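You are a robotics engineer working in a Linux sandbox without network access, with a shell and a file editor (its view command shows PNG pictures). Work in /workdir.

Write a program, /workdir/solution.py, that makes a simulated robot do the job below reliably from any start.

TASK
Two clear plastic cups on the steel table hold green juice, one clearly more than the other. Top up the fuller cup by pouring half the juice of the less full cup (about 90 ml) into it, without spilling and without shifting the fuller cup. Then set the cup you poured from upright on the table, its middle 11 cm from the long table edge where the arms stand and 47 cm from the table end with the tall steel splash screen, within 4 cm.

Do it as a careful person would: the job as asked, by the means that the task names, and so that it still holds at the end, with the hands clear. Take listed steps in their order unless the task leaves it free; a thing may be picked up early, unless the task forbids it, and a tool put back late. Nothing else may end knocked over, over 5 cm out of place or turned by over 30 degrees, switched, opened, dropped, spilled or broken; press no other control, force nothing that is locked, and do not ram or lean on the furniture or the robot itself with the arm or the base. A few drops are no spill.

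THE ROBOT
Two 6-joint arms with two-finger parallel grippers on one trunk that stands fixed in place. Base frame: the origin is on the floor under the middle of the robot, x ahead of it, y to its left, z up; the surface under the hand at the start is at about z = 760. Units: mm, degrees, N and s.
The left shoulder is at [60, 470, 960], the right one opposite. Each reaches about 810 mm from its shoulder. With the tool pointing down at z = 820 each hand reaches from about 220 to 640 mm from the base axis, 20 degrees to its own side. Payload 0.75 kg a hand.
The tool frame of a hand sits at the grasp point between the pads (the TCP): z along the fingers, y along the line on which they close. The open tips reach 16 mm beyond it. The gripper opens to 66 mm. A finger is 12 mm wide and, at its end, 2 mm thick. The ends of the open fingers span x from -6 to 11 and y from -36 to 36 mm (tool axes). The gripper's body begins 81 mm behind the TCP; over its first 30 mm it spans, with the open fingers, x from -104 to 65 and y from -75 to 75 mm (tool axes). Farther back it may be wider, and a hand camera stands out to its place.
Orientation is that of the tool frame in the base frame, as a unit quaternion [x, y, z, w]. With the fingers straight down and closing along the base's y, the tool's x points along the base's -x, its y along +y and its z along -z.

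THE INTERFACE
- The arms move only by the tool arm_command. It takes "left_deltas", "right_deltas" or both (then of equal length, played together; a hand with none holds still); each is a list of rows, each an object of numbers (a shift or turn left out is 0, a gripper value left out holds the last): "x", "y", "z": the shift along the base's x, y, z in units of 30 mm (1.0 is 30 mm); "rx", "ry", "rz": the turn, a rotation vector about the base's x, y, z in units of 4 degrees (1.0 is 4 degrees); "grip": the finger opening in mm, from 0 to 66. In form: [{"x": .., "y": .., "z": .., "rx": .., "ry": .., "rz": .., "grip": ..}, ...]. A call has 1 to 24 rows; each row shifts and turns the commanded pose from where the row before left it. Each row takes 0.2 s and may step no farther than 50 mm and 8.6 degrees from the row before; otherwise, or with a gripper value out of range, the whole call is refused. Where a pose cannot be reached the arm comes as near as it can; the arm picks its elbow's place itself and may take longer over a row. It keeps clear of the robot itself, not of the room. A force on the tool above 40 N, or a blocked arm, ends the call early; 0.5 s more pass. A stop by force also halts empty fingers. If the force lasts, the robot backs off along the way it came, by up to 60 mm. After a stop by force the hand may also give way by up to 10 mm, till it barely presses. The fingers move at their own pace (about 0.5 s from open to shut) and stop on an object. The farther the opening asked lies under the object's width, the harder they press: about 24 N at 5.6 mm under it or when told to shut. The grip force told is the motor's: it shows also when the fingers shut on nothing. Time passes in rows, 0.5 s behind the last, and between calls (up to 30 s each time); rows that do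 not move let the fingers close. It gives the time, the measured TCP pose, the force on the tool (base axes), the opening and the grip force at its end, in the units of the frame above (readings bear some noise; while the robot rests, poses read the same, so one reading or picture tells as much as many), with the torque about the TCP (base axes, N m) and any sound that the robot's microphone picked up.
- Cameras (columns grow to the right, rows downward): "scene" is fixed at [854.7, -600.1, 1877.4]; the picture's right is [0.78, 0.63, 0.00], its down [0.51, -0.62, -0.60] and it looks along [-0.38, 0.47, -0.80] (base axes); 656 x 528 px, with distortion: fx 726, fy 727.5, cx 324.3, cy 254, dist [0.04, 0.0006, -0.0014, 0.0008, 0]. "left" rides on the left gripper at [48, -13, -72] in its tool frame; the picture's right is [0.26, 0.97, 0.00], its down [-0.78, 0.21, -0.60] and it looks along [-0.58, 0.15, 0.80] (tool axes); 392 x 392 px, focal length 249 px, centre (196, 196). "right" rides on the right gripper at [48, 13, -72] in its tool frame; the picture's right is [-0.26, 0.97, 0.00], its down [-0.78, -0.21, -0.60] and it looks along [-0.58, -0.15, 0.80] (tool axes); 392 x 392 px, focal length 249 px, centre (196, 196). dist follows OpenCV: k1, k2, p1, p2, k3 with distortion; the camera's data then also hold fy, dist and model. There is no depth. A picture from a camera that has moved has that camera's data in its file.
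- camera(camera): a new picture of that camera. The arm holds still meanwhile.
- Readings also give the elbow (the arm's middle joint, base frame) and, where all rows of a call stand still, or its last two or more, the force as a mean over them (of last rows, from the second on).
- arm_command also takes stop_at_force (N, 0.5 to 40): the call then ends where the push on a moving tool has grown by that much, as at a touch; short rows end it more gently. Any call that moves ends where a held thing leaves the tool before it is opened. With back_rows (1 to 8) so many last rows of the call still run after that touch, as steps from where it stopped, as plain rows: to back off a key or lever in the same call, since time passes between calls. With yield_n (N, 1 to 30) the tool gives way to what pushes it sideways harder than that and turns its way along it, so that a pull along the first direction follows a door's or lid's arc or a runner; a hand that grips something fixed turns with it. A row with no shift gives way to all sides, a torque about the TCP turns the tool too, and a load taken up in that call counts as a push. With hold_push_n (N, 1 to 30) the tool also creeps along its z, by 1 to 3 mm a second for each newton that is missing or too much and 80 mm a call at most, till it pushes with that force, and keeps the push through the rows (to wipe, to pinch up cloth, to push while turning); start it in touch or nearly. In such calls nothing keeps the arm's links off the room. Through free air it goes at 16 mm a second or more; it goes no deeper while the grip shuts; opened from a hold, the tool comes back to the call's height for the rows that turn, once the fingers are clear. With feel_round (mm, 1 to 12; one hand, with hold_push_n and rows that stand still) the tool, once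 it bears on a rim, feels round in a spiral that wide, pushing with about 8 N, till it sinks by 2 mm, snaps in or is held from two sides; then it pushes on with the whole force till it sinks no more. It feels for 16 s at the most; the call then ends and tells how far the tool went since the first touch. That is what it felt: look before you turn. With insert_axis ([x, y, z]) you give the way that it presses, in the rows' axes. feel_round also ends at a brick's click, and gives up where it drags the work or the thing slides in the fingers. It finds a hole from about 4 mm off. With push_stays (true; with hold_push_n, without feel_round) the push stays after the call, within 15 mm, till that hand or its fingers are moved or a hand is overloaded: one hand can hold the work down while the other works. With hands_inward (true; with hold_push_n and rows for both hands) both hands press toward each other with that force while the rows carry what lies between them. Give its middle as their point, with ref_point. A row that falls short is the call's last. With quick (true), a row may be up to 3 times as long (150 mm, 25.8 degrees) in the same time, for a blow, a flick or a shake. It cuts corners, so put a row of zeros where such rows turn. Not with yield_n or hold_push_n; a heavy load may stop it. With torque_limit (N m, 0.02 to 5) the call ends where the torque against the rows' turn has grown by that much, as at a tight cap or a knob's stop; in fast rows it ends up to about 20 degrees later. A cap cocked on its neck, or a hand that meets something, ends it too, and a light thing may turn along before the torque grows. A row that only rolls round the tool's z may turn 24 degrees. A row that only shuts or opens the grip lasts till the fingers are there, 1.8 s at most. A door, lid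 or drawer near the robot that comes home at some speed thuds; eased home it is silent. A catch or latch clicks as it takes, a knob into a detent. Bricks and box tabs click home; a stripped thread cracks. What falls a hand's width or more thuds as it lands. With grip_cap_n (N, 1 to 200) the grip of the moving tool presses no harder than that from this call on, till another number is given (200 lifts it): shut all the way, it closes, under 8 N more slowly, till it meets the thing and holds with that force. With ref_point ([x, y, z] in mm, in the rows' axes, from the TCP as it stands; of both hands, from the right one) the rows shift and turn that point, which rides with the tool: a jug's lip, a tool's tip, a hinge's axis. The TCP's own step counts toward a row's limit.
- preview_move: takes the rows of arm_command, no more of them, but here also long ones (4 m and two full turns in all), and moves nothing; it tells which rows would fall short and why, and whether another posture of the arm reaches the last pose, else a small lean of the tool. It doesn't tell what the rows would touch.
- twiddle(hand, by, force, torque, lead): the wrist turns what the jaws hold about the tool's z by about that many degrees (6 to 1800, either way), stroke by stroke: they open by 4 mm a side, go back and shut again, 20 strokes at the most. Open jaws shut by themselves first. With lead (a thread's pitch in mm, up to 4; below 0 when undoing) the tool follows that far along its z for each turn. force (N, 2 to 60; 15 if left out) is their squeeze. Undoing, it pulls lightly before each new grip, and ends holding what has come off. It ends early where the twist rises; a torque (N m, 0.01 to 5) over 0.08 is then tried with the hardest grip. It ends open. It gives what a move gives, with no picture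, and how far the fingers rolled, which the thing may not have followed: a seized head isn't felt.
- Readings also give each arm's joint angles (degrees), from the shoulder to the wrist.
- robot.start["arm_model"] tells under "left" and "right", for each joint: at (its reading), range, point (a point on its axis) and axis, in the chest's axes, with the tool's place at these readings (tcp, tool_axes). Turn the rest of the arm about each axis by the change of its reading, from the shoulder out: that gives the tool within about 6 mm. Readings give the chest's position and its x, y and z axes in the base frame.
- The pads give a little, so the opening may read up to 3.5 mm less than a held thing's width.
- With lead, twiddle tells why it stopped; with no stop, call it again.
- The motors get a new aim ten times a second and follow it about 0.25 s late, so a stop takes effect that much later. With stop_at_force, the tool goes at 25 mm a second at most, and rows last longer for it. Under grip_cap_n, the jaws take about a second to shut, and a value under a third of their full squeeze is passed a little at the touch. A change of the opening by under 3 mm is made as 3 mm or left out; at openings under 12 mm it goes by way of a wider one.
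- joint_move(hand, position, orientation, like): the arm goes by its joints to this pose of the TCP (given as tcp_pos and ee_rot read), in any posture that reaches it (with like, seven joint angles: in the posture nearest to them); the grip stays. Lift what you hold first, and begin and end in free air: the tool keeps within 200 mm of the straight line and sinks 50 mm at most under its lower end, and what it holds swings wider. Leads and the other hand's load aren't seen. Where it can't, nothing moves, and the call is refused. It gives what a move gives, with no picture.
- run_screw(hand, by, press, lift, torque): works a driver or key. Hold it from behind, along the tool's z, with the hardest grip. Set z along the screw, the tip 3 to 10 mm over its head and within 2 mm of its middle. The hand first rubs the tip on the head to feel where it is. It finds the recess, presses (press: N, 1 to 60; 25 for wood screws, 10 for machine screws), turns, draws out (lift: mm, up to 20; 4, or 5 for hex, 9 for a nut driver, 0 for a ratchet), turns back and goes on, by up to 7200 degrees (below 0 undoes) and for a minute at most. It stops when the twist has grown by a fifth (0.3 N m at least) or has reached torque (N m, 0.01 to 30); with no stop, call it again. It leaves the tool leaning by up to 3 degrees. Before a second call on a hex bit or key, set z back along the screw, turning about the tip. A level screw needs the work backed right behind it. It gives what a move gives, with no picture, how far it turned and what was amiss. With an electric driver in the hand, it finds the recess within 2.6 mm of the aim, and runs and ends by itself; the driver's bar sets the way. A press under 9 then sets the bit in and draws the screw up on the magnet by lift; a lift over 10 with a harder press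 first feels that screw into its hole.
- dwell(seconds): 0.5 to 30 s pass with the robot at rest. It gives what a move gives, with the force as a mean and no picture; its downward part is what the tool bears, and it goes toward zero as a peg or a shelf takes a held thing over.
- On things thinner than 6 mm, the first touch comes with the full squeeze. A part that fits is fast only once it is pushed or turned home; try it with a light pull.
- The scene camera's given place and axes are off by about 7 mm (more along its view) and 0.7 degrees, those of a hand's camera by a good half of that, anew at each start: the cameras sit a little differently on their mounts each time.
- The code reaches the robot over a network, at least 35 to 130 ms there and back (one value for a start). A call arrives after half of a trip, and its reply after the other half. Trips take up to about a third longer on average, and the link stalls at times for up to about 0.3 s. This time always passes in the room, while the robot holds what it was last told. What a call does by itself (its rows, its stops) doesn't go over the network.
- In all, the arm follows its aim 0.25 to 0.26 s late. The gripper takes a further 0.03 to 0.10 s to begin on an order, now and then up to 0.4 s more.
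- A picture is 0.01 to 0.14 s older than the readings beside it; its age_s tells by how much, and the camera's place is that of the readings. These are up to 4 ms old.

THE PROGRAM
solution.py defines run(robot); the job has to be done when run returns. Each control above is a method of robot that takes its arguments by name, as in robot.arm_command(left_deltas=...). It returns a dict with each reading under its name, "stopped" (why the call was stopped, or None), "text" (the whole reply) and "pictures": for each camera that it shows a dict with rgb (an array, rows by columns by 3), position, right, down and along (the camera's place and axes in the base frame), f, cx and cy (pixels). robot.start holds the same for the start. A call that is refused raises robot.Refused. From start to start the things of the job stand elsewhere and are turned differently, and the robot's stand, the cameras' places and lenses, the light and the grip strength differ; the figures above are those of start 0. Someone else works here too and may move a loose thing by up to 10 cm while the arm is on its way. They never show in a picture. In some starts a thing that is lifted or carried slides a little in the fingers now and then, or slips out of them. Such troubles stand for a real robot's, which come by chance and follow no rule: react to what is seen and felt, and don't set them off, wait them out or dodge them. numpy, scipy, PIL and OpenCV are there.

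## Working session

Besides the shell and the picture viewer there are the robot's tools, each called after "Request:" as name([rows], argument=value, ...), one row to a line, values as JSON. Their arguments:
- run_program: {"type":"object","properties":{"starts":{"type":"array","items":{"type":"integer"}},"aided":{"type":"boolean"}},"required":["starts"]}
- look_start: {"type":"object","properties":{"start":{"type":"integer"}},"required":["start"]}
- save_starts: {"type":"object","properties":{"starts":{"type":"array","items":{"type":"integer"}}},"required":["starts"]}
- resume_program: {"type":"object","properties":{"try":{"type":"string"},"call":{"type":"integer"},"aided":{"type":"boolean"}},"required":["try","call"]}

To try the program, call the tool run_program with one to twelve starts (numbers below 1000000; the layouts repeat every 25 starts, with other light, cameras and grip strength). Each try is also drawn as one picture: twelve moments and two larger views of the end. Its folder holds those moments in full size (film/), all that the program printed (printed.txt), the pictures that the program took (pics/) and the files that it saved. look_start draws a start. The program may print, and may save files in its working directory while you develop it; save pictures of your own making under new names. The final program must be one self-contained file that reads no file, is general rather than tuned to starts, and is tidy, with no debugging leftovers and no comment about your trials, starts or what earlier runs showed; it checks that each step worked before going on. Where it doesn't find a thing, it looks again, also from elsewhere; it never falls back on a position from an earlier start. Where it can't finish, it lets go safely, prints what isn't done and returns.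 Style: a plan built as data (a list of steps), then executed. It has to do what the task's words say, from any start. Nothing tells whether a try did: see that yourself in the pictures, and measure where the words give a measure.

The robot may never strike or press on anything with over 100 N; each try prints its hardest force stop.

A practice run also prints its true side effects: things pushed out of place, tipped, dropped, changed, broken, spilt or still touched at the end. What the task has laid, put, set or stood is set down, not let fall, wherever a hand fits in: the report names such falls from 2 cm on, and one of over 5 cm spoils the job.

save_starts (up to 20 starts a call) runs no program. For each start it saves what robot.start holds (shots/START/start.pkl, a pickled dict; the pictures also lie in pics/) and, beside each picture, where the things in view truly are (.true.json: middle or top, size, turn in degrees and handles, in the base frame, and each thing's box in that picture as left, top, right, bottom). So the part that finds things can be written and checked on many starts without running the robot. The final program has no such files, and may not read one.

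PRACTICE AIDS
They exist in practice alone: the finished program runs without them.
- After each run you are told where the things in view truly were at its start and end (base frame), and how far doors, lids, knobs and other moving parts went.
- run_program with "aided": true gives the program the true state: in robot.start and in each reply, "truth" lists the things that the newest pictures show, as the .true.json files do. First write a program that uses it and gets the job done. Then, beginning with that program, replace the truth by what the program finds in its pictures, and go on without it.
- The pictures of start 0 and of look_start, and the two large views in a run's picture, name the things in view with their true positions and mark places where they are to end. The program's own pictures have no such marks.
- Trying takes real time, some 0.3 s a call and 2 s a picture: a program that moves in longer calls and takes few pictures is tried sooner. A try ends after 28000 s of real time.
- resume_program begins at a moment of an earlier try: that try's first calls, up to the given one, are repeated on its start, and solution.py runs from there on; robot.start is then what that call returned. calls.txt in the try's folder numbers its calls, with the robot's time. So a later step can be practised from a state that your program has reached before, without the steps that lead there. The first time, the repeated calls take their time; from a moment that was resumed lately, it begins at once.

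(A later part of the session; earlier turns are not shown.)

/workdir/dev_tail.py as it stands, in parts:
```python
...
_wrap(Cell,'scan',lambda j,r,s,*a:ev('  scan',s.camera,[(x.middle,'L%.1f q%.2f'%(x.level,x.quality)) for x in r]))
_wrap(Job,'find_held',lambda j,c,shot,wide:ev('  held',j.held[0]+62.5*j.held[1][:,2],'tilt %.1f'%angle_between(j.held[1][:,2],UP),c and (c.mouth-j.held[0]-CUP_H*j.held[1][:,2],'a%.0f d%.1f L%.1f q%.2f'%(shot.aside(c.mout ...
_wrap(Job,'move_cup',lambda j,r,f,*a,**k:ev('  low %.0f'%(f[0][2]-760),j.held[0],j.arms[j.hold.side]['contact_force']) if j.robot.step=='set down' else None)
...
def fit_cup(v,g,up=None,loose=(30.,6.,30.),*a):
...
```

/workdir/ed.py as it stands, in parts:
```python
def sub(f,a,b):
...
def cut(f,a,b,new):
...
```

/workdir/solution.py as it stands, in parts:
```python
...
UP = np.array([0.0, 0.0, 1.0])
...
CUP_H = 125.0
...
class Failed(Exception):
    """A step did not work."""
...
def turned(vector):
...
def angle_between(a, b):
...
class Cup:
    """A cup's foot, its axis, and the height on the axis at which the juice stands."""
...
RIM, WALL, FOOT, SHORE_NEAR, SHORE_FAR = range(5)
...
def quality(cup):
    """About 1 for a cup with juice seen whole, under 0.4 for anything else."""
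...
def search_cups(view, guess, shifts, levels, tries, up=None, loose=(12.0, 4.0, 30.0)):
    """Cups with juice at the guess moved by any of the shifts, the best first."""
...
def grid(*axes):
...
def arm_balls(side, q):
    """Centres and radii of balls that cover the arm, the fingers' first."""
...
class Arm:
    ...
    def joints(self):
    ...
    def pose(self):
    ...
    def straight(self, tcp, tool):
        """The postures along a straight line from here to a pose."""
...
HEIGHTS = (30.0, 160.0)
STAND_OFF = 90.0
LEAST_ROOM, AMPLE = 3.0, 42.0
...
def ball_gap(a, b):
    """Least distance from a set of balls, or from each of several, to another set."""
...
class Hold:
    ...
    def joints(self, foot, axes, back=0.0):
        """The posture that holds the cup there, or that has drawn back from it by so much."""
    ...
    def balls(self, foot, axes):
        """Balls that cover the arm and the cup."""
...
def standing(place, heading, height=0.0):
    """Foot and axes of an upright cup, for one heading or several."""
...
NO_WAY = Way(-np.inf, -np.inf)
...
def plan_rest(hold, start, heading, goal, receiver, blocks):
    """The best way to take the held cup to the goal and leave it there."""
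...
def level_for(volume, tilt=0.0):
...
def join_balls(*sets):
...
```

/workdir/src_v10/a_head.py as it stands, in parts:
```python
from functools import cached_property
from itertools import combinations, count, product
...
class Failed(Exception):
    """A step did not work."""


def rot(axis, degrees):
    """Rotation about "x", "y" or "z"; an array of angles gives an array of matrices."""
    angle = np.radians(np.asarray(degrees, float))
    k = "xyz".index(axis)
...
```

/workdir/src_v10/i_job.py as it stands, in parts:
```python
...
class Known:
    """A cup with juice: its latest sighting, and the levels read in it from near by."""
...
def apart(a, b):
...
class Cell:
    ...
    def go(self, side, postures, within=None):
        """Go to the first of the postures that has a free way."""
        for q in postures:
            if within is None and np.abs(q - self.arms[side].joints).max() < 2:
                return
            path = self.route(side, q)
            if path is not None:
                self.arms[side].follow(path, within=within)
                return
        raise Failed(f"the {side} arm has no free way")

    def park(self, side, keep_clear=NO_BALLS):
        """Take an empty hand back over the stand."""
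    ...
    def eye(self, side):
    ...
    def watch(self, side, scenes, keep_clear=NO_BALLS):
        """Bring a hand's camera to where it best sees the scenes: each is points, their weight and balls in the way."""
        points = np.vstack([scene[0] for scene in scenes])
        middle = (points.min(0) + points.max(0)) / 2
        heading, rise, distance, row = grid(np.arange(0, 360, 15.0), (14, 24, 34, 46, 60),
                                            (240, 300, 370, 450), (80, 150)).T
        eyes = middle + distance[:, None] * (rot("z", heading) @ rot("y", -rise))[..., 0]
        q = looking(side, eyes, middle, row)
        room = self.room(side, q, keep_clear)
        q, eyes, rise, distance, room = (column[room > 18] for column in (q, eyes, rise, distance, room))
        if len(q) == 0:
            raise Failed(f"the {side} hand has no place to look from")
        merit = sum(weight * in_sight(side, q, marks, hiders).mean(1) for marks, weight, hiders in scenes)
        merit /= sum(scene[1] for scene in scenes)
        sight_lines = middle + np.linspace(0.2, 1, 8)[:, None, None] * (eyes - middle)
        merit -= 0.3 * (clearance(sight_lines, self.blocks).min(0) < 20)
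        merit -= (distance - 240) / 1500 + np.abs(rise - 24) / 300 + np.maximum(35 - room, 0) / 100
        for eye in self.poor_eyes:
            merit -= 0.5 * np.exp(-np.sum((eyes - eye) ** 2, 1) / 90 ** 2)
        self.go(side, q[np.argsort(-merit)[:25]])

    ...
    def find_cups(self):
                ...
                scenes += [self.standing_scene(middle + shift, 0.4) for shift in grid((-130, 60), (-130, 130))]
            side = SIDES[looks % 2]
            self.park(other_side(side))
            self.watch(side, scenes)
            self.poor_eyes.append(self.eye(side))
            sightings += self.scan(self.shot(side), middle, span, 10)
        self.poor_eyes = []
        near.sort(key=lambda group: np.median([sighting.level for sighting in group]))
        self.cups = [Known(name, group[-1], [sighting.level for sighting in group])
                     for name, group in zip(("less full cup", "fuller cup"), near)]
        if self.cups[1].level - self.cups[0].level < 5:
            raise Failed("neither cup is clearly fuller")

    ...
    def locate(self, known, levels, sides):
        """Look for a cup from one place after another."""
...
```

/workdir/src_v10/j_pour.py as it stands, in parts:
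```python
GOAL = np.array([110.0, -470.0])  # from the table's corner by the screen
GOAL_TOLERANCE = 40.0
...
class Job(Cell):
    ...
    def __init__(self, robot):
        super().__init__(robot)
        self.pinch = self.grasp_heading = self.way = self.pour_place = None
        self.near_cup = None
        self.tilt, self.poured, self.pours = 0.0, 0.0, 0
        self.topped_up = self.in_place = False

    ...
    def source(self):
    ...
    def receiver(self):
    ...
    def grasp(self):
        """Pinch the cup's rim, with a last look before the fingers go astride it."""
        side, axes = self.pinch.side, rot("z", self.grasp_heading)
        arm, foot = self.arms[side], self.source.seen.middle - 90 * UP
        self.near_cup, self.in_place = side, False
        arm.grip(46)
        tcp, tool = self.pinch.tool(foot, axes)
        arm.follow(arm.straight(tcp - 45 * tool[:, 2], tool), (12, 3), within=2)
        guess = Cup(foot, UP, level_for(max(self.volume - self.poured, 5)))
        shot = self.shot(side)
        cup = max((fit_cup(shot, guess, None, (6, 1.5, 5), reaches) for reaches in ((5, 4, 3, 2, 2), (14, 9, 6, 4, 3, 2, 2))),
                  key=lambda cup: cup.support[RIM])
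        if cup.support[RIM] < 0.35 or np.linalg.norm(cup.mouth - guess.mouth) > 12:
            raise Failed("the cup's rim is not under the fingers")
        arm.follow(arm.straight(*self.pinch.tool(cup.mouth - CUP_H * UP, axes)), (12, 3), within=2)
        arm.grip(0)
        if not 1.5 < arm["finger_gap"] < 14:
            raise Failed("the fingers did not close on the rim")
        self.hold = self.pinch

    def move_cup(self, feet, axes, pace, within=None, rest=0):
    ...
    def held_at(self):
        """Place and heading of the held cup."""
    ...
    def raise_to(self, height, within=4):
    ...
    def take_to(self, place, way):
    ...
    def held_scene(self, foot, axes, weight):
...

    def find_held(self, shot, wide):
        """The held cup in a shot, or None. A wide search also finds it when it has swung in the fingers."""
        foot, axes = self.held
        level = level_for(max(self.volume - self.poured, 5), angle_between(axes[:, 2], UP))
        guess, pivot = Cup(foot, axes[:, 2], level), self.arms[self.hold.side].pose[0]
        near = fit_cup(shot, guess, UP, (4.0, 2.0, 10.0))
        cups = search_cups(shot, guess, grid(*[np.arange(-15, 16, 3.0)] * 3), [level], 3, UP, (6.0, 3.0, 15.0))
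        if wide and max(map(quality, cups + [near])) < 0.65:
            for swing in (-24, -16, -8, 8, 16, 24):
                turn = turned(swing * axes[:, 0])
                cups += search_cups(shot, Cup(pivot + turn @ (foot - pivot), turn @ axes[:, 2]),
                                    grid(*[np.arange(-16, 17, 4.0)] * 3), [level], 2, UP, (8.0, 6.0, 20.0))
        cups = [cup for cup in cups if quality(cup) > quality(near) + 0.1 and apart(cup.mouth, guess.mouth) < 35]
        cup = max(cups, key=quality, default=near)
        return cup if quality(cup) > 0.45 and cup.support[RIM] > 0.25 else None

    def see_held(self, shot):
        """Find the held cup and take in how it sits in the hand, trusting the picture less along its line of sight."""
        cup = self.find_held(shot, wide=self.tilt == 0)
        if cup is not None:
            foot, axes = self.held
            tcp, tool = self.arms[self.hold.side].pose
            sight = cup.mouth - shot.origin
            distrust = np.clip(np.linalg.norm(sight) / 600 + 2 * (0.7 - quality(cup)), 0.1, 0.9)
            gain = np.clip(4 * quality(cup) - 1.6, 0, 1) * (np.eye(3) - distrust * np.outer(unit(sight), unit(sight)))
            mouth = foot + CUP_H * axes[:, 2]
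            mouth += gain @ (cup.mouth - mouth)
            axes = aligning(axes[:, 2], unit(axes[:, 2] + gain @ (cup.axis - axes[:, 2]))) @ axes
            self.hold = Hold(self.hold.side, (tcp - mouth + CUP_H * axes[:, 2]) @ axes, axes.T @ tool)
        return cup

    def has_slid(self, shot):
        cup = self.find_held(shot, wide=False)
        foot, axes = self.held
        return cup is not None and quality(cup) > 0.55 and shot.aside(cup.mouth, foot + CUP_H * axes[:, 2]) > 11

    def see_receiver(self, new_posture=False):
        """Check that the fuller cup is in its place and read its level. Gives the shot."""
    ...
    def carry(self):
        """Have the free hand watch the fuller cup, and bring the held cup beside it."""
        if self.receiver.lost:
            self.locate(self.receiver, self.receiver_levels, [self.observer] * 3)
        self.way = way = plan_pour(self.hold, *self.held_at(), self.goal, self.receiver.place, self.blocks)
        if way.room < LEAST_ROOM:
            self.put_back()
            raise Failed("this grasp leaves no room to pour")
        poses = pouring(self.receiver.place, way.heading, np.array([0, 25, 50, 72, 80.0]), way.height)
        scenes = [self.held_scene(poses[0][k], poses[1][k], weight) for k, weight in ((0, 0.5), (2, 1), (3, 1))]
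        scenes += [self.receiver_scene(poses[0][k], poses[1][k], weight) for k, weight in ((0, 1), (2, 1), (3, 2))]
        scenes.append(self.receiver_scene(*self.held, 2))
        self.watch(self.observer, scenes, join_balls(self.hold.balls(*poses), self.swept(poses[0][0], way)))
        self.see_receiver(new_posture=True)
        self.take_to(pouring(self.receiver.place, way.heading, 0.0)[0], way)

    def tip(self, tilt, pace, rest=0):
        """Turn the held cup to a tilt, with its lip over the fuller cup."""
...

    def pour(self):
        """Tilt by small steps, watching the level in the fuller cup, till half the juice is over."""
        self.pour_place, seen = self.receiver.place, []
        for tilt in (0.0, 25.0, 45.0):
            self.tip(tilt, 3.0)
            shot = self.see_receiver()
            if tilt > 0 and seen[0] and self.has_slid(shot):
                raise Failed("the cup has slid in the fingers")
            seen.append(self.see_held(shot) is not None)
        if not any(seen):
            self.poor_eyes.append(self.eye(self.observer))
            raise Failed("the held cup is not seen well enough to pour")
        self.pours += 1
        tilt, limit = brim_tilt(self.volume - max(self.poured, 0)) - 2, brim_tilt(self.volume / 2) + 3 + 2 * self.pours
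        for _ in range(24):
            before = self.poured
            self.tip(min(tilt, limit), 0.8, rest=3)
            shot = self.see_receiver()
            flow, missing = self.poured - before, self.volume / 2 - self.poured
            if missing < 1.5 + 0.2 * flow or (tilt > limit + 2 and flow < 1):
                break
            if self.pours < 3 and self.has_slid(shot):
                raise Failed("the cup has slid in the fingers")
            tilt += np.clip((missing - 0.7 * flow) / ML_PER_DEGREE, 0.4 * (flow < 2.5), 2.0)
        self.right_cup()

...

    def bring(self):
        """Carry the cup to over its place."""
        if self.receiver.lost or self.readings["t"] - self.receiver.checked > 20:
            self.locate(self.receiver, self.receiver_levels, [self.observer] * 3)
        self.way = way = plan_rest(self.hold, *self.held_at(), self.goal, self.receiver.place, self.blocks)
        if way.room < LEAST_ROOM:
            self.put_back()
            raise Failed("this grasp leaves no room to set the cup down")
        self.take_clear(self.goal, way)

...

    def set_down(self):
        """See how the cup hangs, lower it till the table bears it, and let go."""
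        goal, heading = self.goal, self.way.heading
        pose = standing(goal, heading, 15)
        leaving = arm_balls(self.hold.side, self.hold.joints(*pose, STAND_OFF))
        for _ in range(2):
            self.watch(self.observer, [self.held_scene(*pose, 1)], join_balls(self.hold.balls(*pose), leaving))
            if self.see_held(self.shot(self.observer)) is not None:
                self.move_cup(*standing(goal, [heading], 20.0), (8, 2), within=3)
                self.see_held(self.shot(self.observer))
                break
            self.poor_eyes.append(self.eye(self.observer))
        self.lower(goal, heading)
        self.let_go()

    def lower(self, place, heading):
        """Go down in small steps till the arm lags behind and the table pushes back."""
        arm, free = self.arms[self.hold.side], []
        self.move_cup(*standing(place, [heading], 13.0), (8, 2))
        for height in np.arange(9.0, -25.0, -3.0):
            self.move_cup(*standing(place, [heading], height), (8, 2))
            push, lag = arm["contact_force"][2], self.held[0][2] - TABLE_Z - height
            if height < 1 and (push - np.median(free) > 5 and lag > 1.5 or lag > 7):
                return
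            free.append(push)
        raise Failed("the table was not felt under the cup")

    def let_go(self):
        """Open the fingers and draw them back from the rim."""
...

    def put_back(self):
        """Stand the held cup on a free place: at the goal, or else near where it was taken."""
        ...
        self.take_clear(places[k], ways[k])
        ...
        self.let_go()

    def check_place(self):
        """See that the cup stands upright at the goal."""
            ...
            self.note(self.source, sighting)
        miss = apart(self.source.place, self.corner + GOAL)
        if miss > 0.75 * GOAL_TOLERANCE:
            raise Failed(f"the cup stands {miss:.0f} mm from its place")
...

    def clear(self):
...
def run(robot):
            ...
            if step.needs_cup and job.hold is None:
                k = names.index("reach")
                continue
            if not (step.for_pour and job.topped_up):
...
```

View /workdir/pics/m.png

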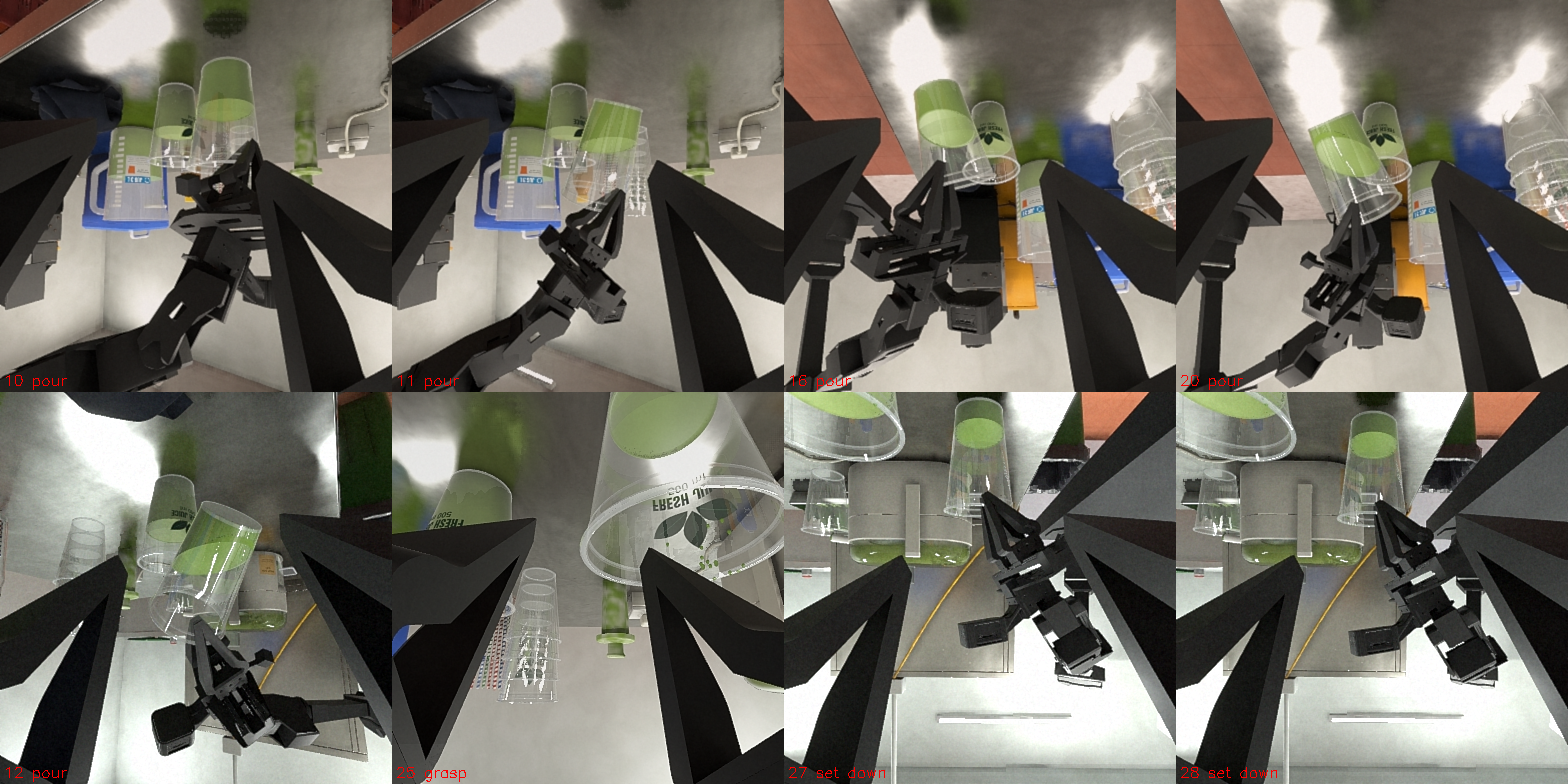

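```bash
cd /workdir && cat > e5.py <<'E'
from ed import *
f='j_pour.py'
cut(f,'    def find_held(','    def see_held(','''    def find_held(self, shot, wide, least=0.45):
        """The held cup in a shot, or None. A wide search also finds it when it has swung in the fingers."""
        foot, axes = self.held
        level = level_for(max(self.volume - self.poured, 5), angle_between(axes[:, 2], UP))
        guess, pivot = Cup(foot, axes[:, 2], level), self.arms[self.hold.side].pose[0]

        def merit(cup):
            return quality(cup) - 0.03 * np.clip(abs(cup.level - level) - (3 if self.tilt < 50 else 12), 0, 5)

        near = fit_cup(shot, guess, UP, (4.0, 2.0, 10.0))
        cups = search_cups(shot, guess, grid(*[np.arange(-21, 22, 3.0)] * 3), [level], 4, UP, (6.0, 3.0, 15.0))
        if wide and max(map(merit, cups + [near])) < 0.65:
            for swing in (-24, -16, -8, 8, 16, 24):
                turn = turned(swing * axes[:, 0])
                cups += search_cups(shot, Cup(pivot + turn @ (foot - pivot), turn @ axes[:, 2]),
                                    grid(*[np.arange(-20, 21, 4.0)] * 3), [level], 2, UP, (8.0, 6.0, 20.0))
        cups = [cup for cup in cups if merit(cup) > merit(near) + 0.1 and apart(cup.mouth, guess.mouth) < 35]
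        cup = max(cups, key=merit, default=near)
        return cup if merit(cup) > least and cup.support[RIM] > 0.25 else None

''')
sub(f,'''        cup = self.find_held(shot, wide=False)
        foot, axes = self.held
        return cup is not None and quality(cup) > 0.55 and shot.aside''','''        cup = self.find_held(shot, wide=False, least=0.55)
        foot, axes = self.held
        return cup is not None and shot.aside''')
cut(f,'''        self.pour_place, seen =''','''        self.pours += 1''','''        self.pour_place = self.receiver.place
        self.lead_in()
''')
sub(f,'''    def pour(self):''','''    def lead_in(self):
        """Bring the lip over the fuller cup, short of pouring, and see on the way how the cup sits in the hand."""
        seen = []
        for tilt in (0.0, 25.0, 45.0):
            self.tip(tilt, 3.0)
            shot = self.shot(self.observer) if tilt == 25 else self.see_receiver()
            if tilt > 0 and seen[0] and self.has_slid(shot):
                raise Failed("the cup has slid in the fingers")
            cup = self.see_held(shot)
            seen.append(cup is not None)
            if tilt == 0 and cup is not None and not self.pours and quality(cup) > 0.6:
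                self.source.levels.append(cup.level)
            if tilt == 0 and self.hold.position[2] > CUP_H + 1 and self.grasps < 3:
                self.put_down()
                raise Failed("the cup hung by the fingertips")
        if not any(seen):
            self.poor_eyes.append(self.eye(self.observer))
            raise Failed("the held cup is not seen well enough to pour")

    def pour(self):''')
sub(f,'''        self.hold = self.pinch
''','''        self.hold, self.grasps = self.pinch, self.grasps + 1
''')
sub(f,"self.tilt, self.poured, self.pours = 0.0, 0.0, 0","self.tilt, self.poured, self.grasps, self.pours = 0.0, 0.0, 0, 0")
sub(f,"self.way = self.pour_place = None","self.way = self.pour_place = self.rest_place = None")
sub(f,'''            self.put_back()
            raise Failed("this grasp leaves no room to pour")''','''            self.put_down()
            raise Failed("this grasp leaves no room to pour")''')
sub(f,"for k, weight in ((0, 1), (2, 1), (3, 2))]","for k, weight in ((0, 1), (2, 1.5), (3, 2))]")
cut(f,'    def bring(self):','    def set_down(self):','''    def choose_rest(self):
        """The goal if the held cup has a free way there, else a place near it or near where it was taken."""
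        places = [*(self.goal + grid((0, 12, -12), (0, 12, -12))), *(self.source.place + grid((0, 40, -40), (0, 40, -40)))]
        self.way = NO_WAY
        for place in places:
            way = plan_rest(self.hold, *self.held_at(), place, self.receiver.place, self.blocks)
            if way.room > self.way.room and place[0] > self.corner[0] + 45:
                self.rest_place, self.way = place, way
            if self.way.room > LEAST_ROOM:
                return
        if self.way.room < -15:
            raise Failed("there is no free way to a place for the cup")

    def bring(self):
        """Carry the cup to over its place, with the free hand out of its way."""
        if self.receiver.lost or self.readings["t"] - self.receiver.checked > 20:
            self.locate(self.receiver, self.receiver_levels, [self.observer] * 3)
        self.take_to_rest()

    def take_to_rest(self):
        self.choose_rest()
        swept = self.swept(self.rest_place, self.way)
        if ball_gap(arm_balls(self.observer, self.arms[self.observer].joints), swept) < 25:
            self.park(self.observer, swept)
        self.take_to(self.rest_place, self.way)
        if self.way.height > HEIGHTS[0]:
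            self.raise_to(HEIGHTS[0])

''')
sub(f,"goal, heading = self.goal, self.way.heading\n        pose = standing(goal, heading, 15)","place, heading = self.rest_place, self.way.heading\n        pose = standing(place, heading, 15)")
sub(f,"self.move_cup(*standing(goal, [heading], 20.0)","self.move_cup(*standing(place, [heading], 20.0)")
sub(f,"self.lower(goal, heading)","self.lower(place, heading)")
cut(f,'    def put_back(self):','    def check_place(self):','''    def put_down(self):
        self.take_to_rest()
        self.set_down()

''')
sub(f,'''            self.put_back()
        self.clear()''','''            self.put_down()
        self.clear()''')
sub(f,'''        miss = apart(self.source.place, self.corner + GOAL)
        if miss > 0.75 * GOAL_TOLERANCE:''','''        miss = apart(self.source.place, self.goal)
        if miss > 0.55 * GOAL_TOLERANCE:''')
sub(f,'''                k = names.index("reach")
''','''                k = names.index("check the place" if job.topped_up else "reach")
''')
sub('i_job.py','''        self.cups = [Known(name, group[-1], [sighting.level for sighting in group])
''','''        self.cups = [Known(name, group[-1], [s.level for s in group if s.quality > max(t.quality for t in group) - 0.25])
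''')
E
python3 e5.py && sed -i "s/lambda j,c,shot,wide:/lambda j,c,shot,wide,least=0:/" dev_tail.py && cat src/*.py dev_tail.py > solution.py && python3 -c "import solution" && cat sm.py
```

```text
import sys,glob,re,pickle,numpy as np
from util import layout
for d in sorted(glob.glob(f'runs/{sys.argv[1]}_start*')):
    s=int(d.split('start')[1]);a,b,T=layout(s%25);E=open(d+'/ev.txt').read();L=pickle.load(open(d+'/log.pkl','rb'))
    c=re.search(r'confirm the table.*\n(?:.*\n)*? ok cpu.*\(\[ ?([\d.]+) *, +([\d.]+) *\]\)\)',E)
    ce=np.array([float(c[1]),float(c[2])])-T-[-310,540] if c else None
    H=[]
    for l in L:
        if l['held'] is not None and l['truth']:
            f,ax=l['held'];m=f+62.5*ax[:,2];t=min(l['truth'],key=lambda t:np.linalg.norm(np.array(t[0])-m))
            H.append((np.linalg.norm(np.array(t[0])-m),abs(t[1]-np.degrees(np.arccos(min(1,ax[2,2]))))))
    q=[float(x) for x in re.findall(r'scan \w+ \[\(.*?q([\d.]+)',E.split('STEP pour')[-1].split('STEP bring')[0])]
    pre=re.findall(r'near.*\[ ?([\d.]+) ',E)
    print(s,'corner',ce.round() if c else None,'hold err',np.max(H,0).round() if H else '', 'minq',min(q,default=0),'near',pre[1::2],'shots',len(L),re.findall('fmax.*',E),re.findall(r'STEP reach.*\n(?:.*\n)*? ok cpu\S+ (.*)',E)[-1:])
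```

```bash
cd /workdir && cat > e5.py <<'E'
from ed import *
f='j_pour.py'
cut(f,'    def set_down(self):','    def lower(self','''    def set_down(self):
        """Lower the cup till the table bears it, and let go."""
        with suppress(NoWay):
            self.see_hanging(self.rest_place, self.way.heading)
        self.lower(self.rest_place, self.way.heading)
        self.let_go()

    def see_hanging(self, place, heading):
        """See how the cup hangs over its place, and set it straight."""
        pose = standing(place, heading, 15)
        leaving = arm_balls(self.hold.side, self.hold.joints(*pose, STAND_OFF))
        for _ in range(2):
            self.watch(self.observer, [self.held_scene(*pose, 1)], join_balls(self.hold.balls(*pose), leaving))
            if self.see_held(self.shot(self.observer)) is not None:
                self.move_cup(*standing(place, [heading], 20.0), (8, 2), within=3)
                self.see_held(self.shot(self.observer))
                return
            self.poor_eyes.append(self.eye(self.observer))

''')
sub('a_head.py','''    """A step did not work."""
''','''    """A step did not work."""


class NoWay(Failed):
    """An empty hand has no free way to where it should go."""
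''')
sub('a_head.py','from functools','from contextlib import suppress\nfrom functools')
sub('i_job.py','raise Failed(f"the {side} arm has no free way")','raise NoWay(f"the {side} arm has no free way")')
sub('i_job.py','raise Failed(f"the {side} hand has no place','raise NoWay(f"the {side} hand has no place')
E
python3 e5.py && cat src/*.py dev_tail.py > solution.py && python3 -c "import solution"
```

```text
(no output)
```

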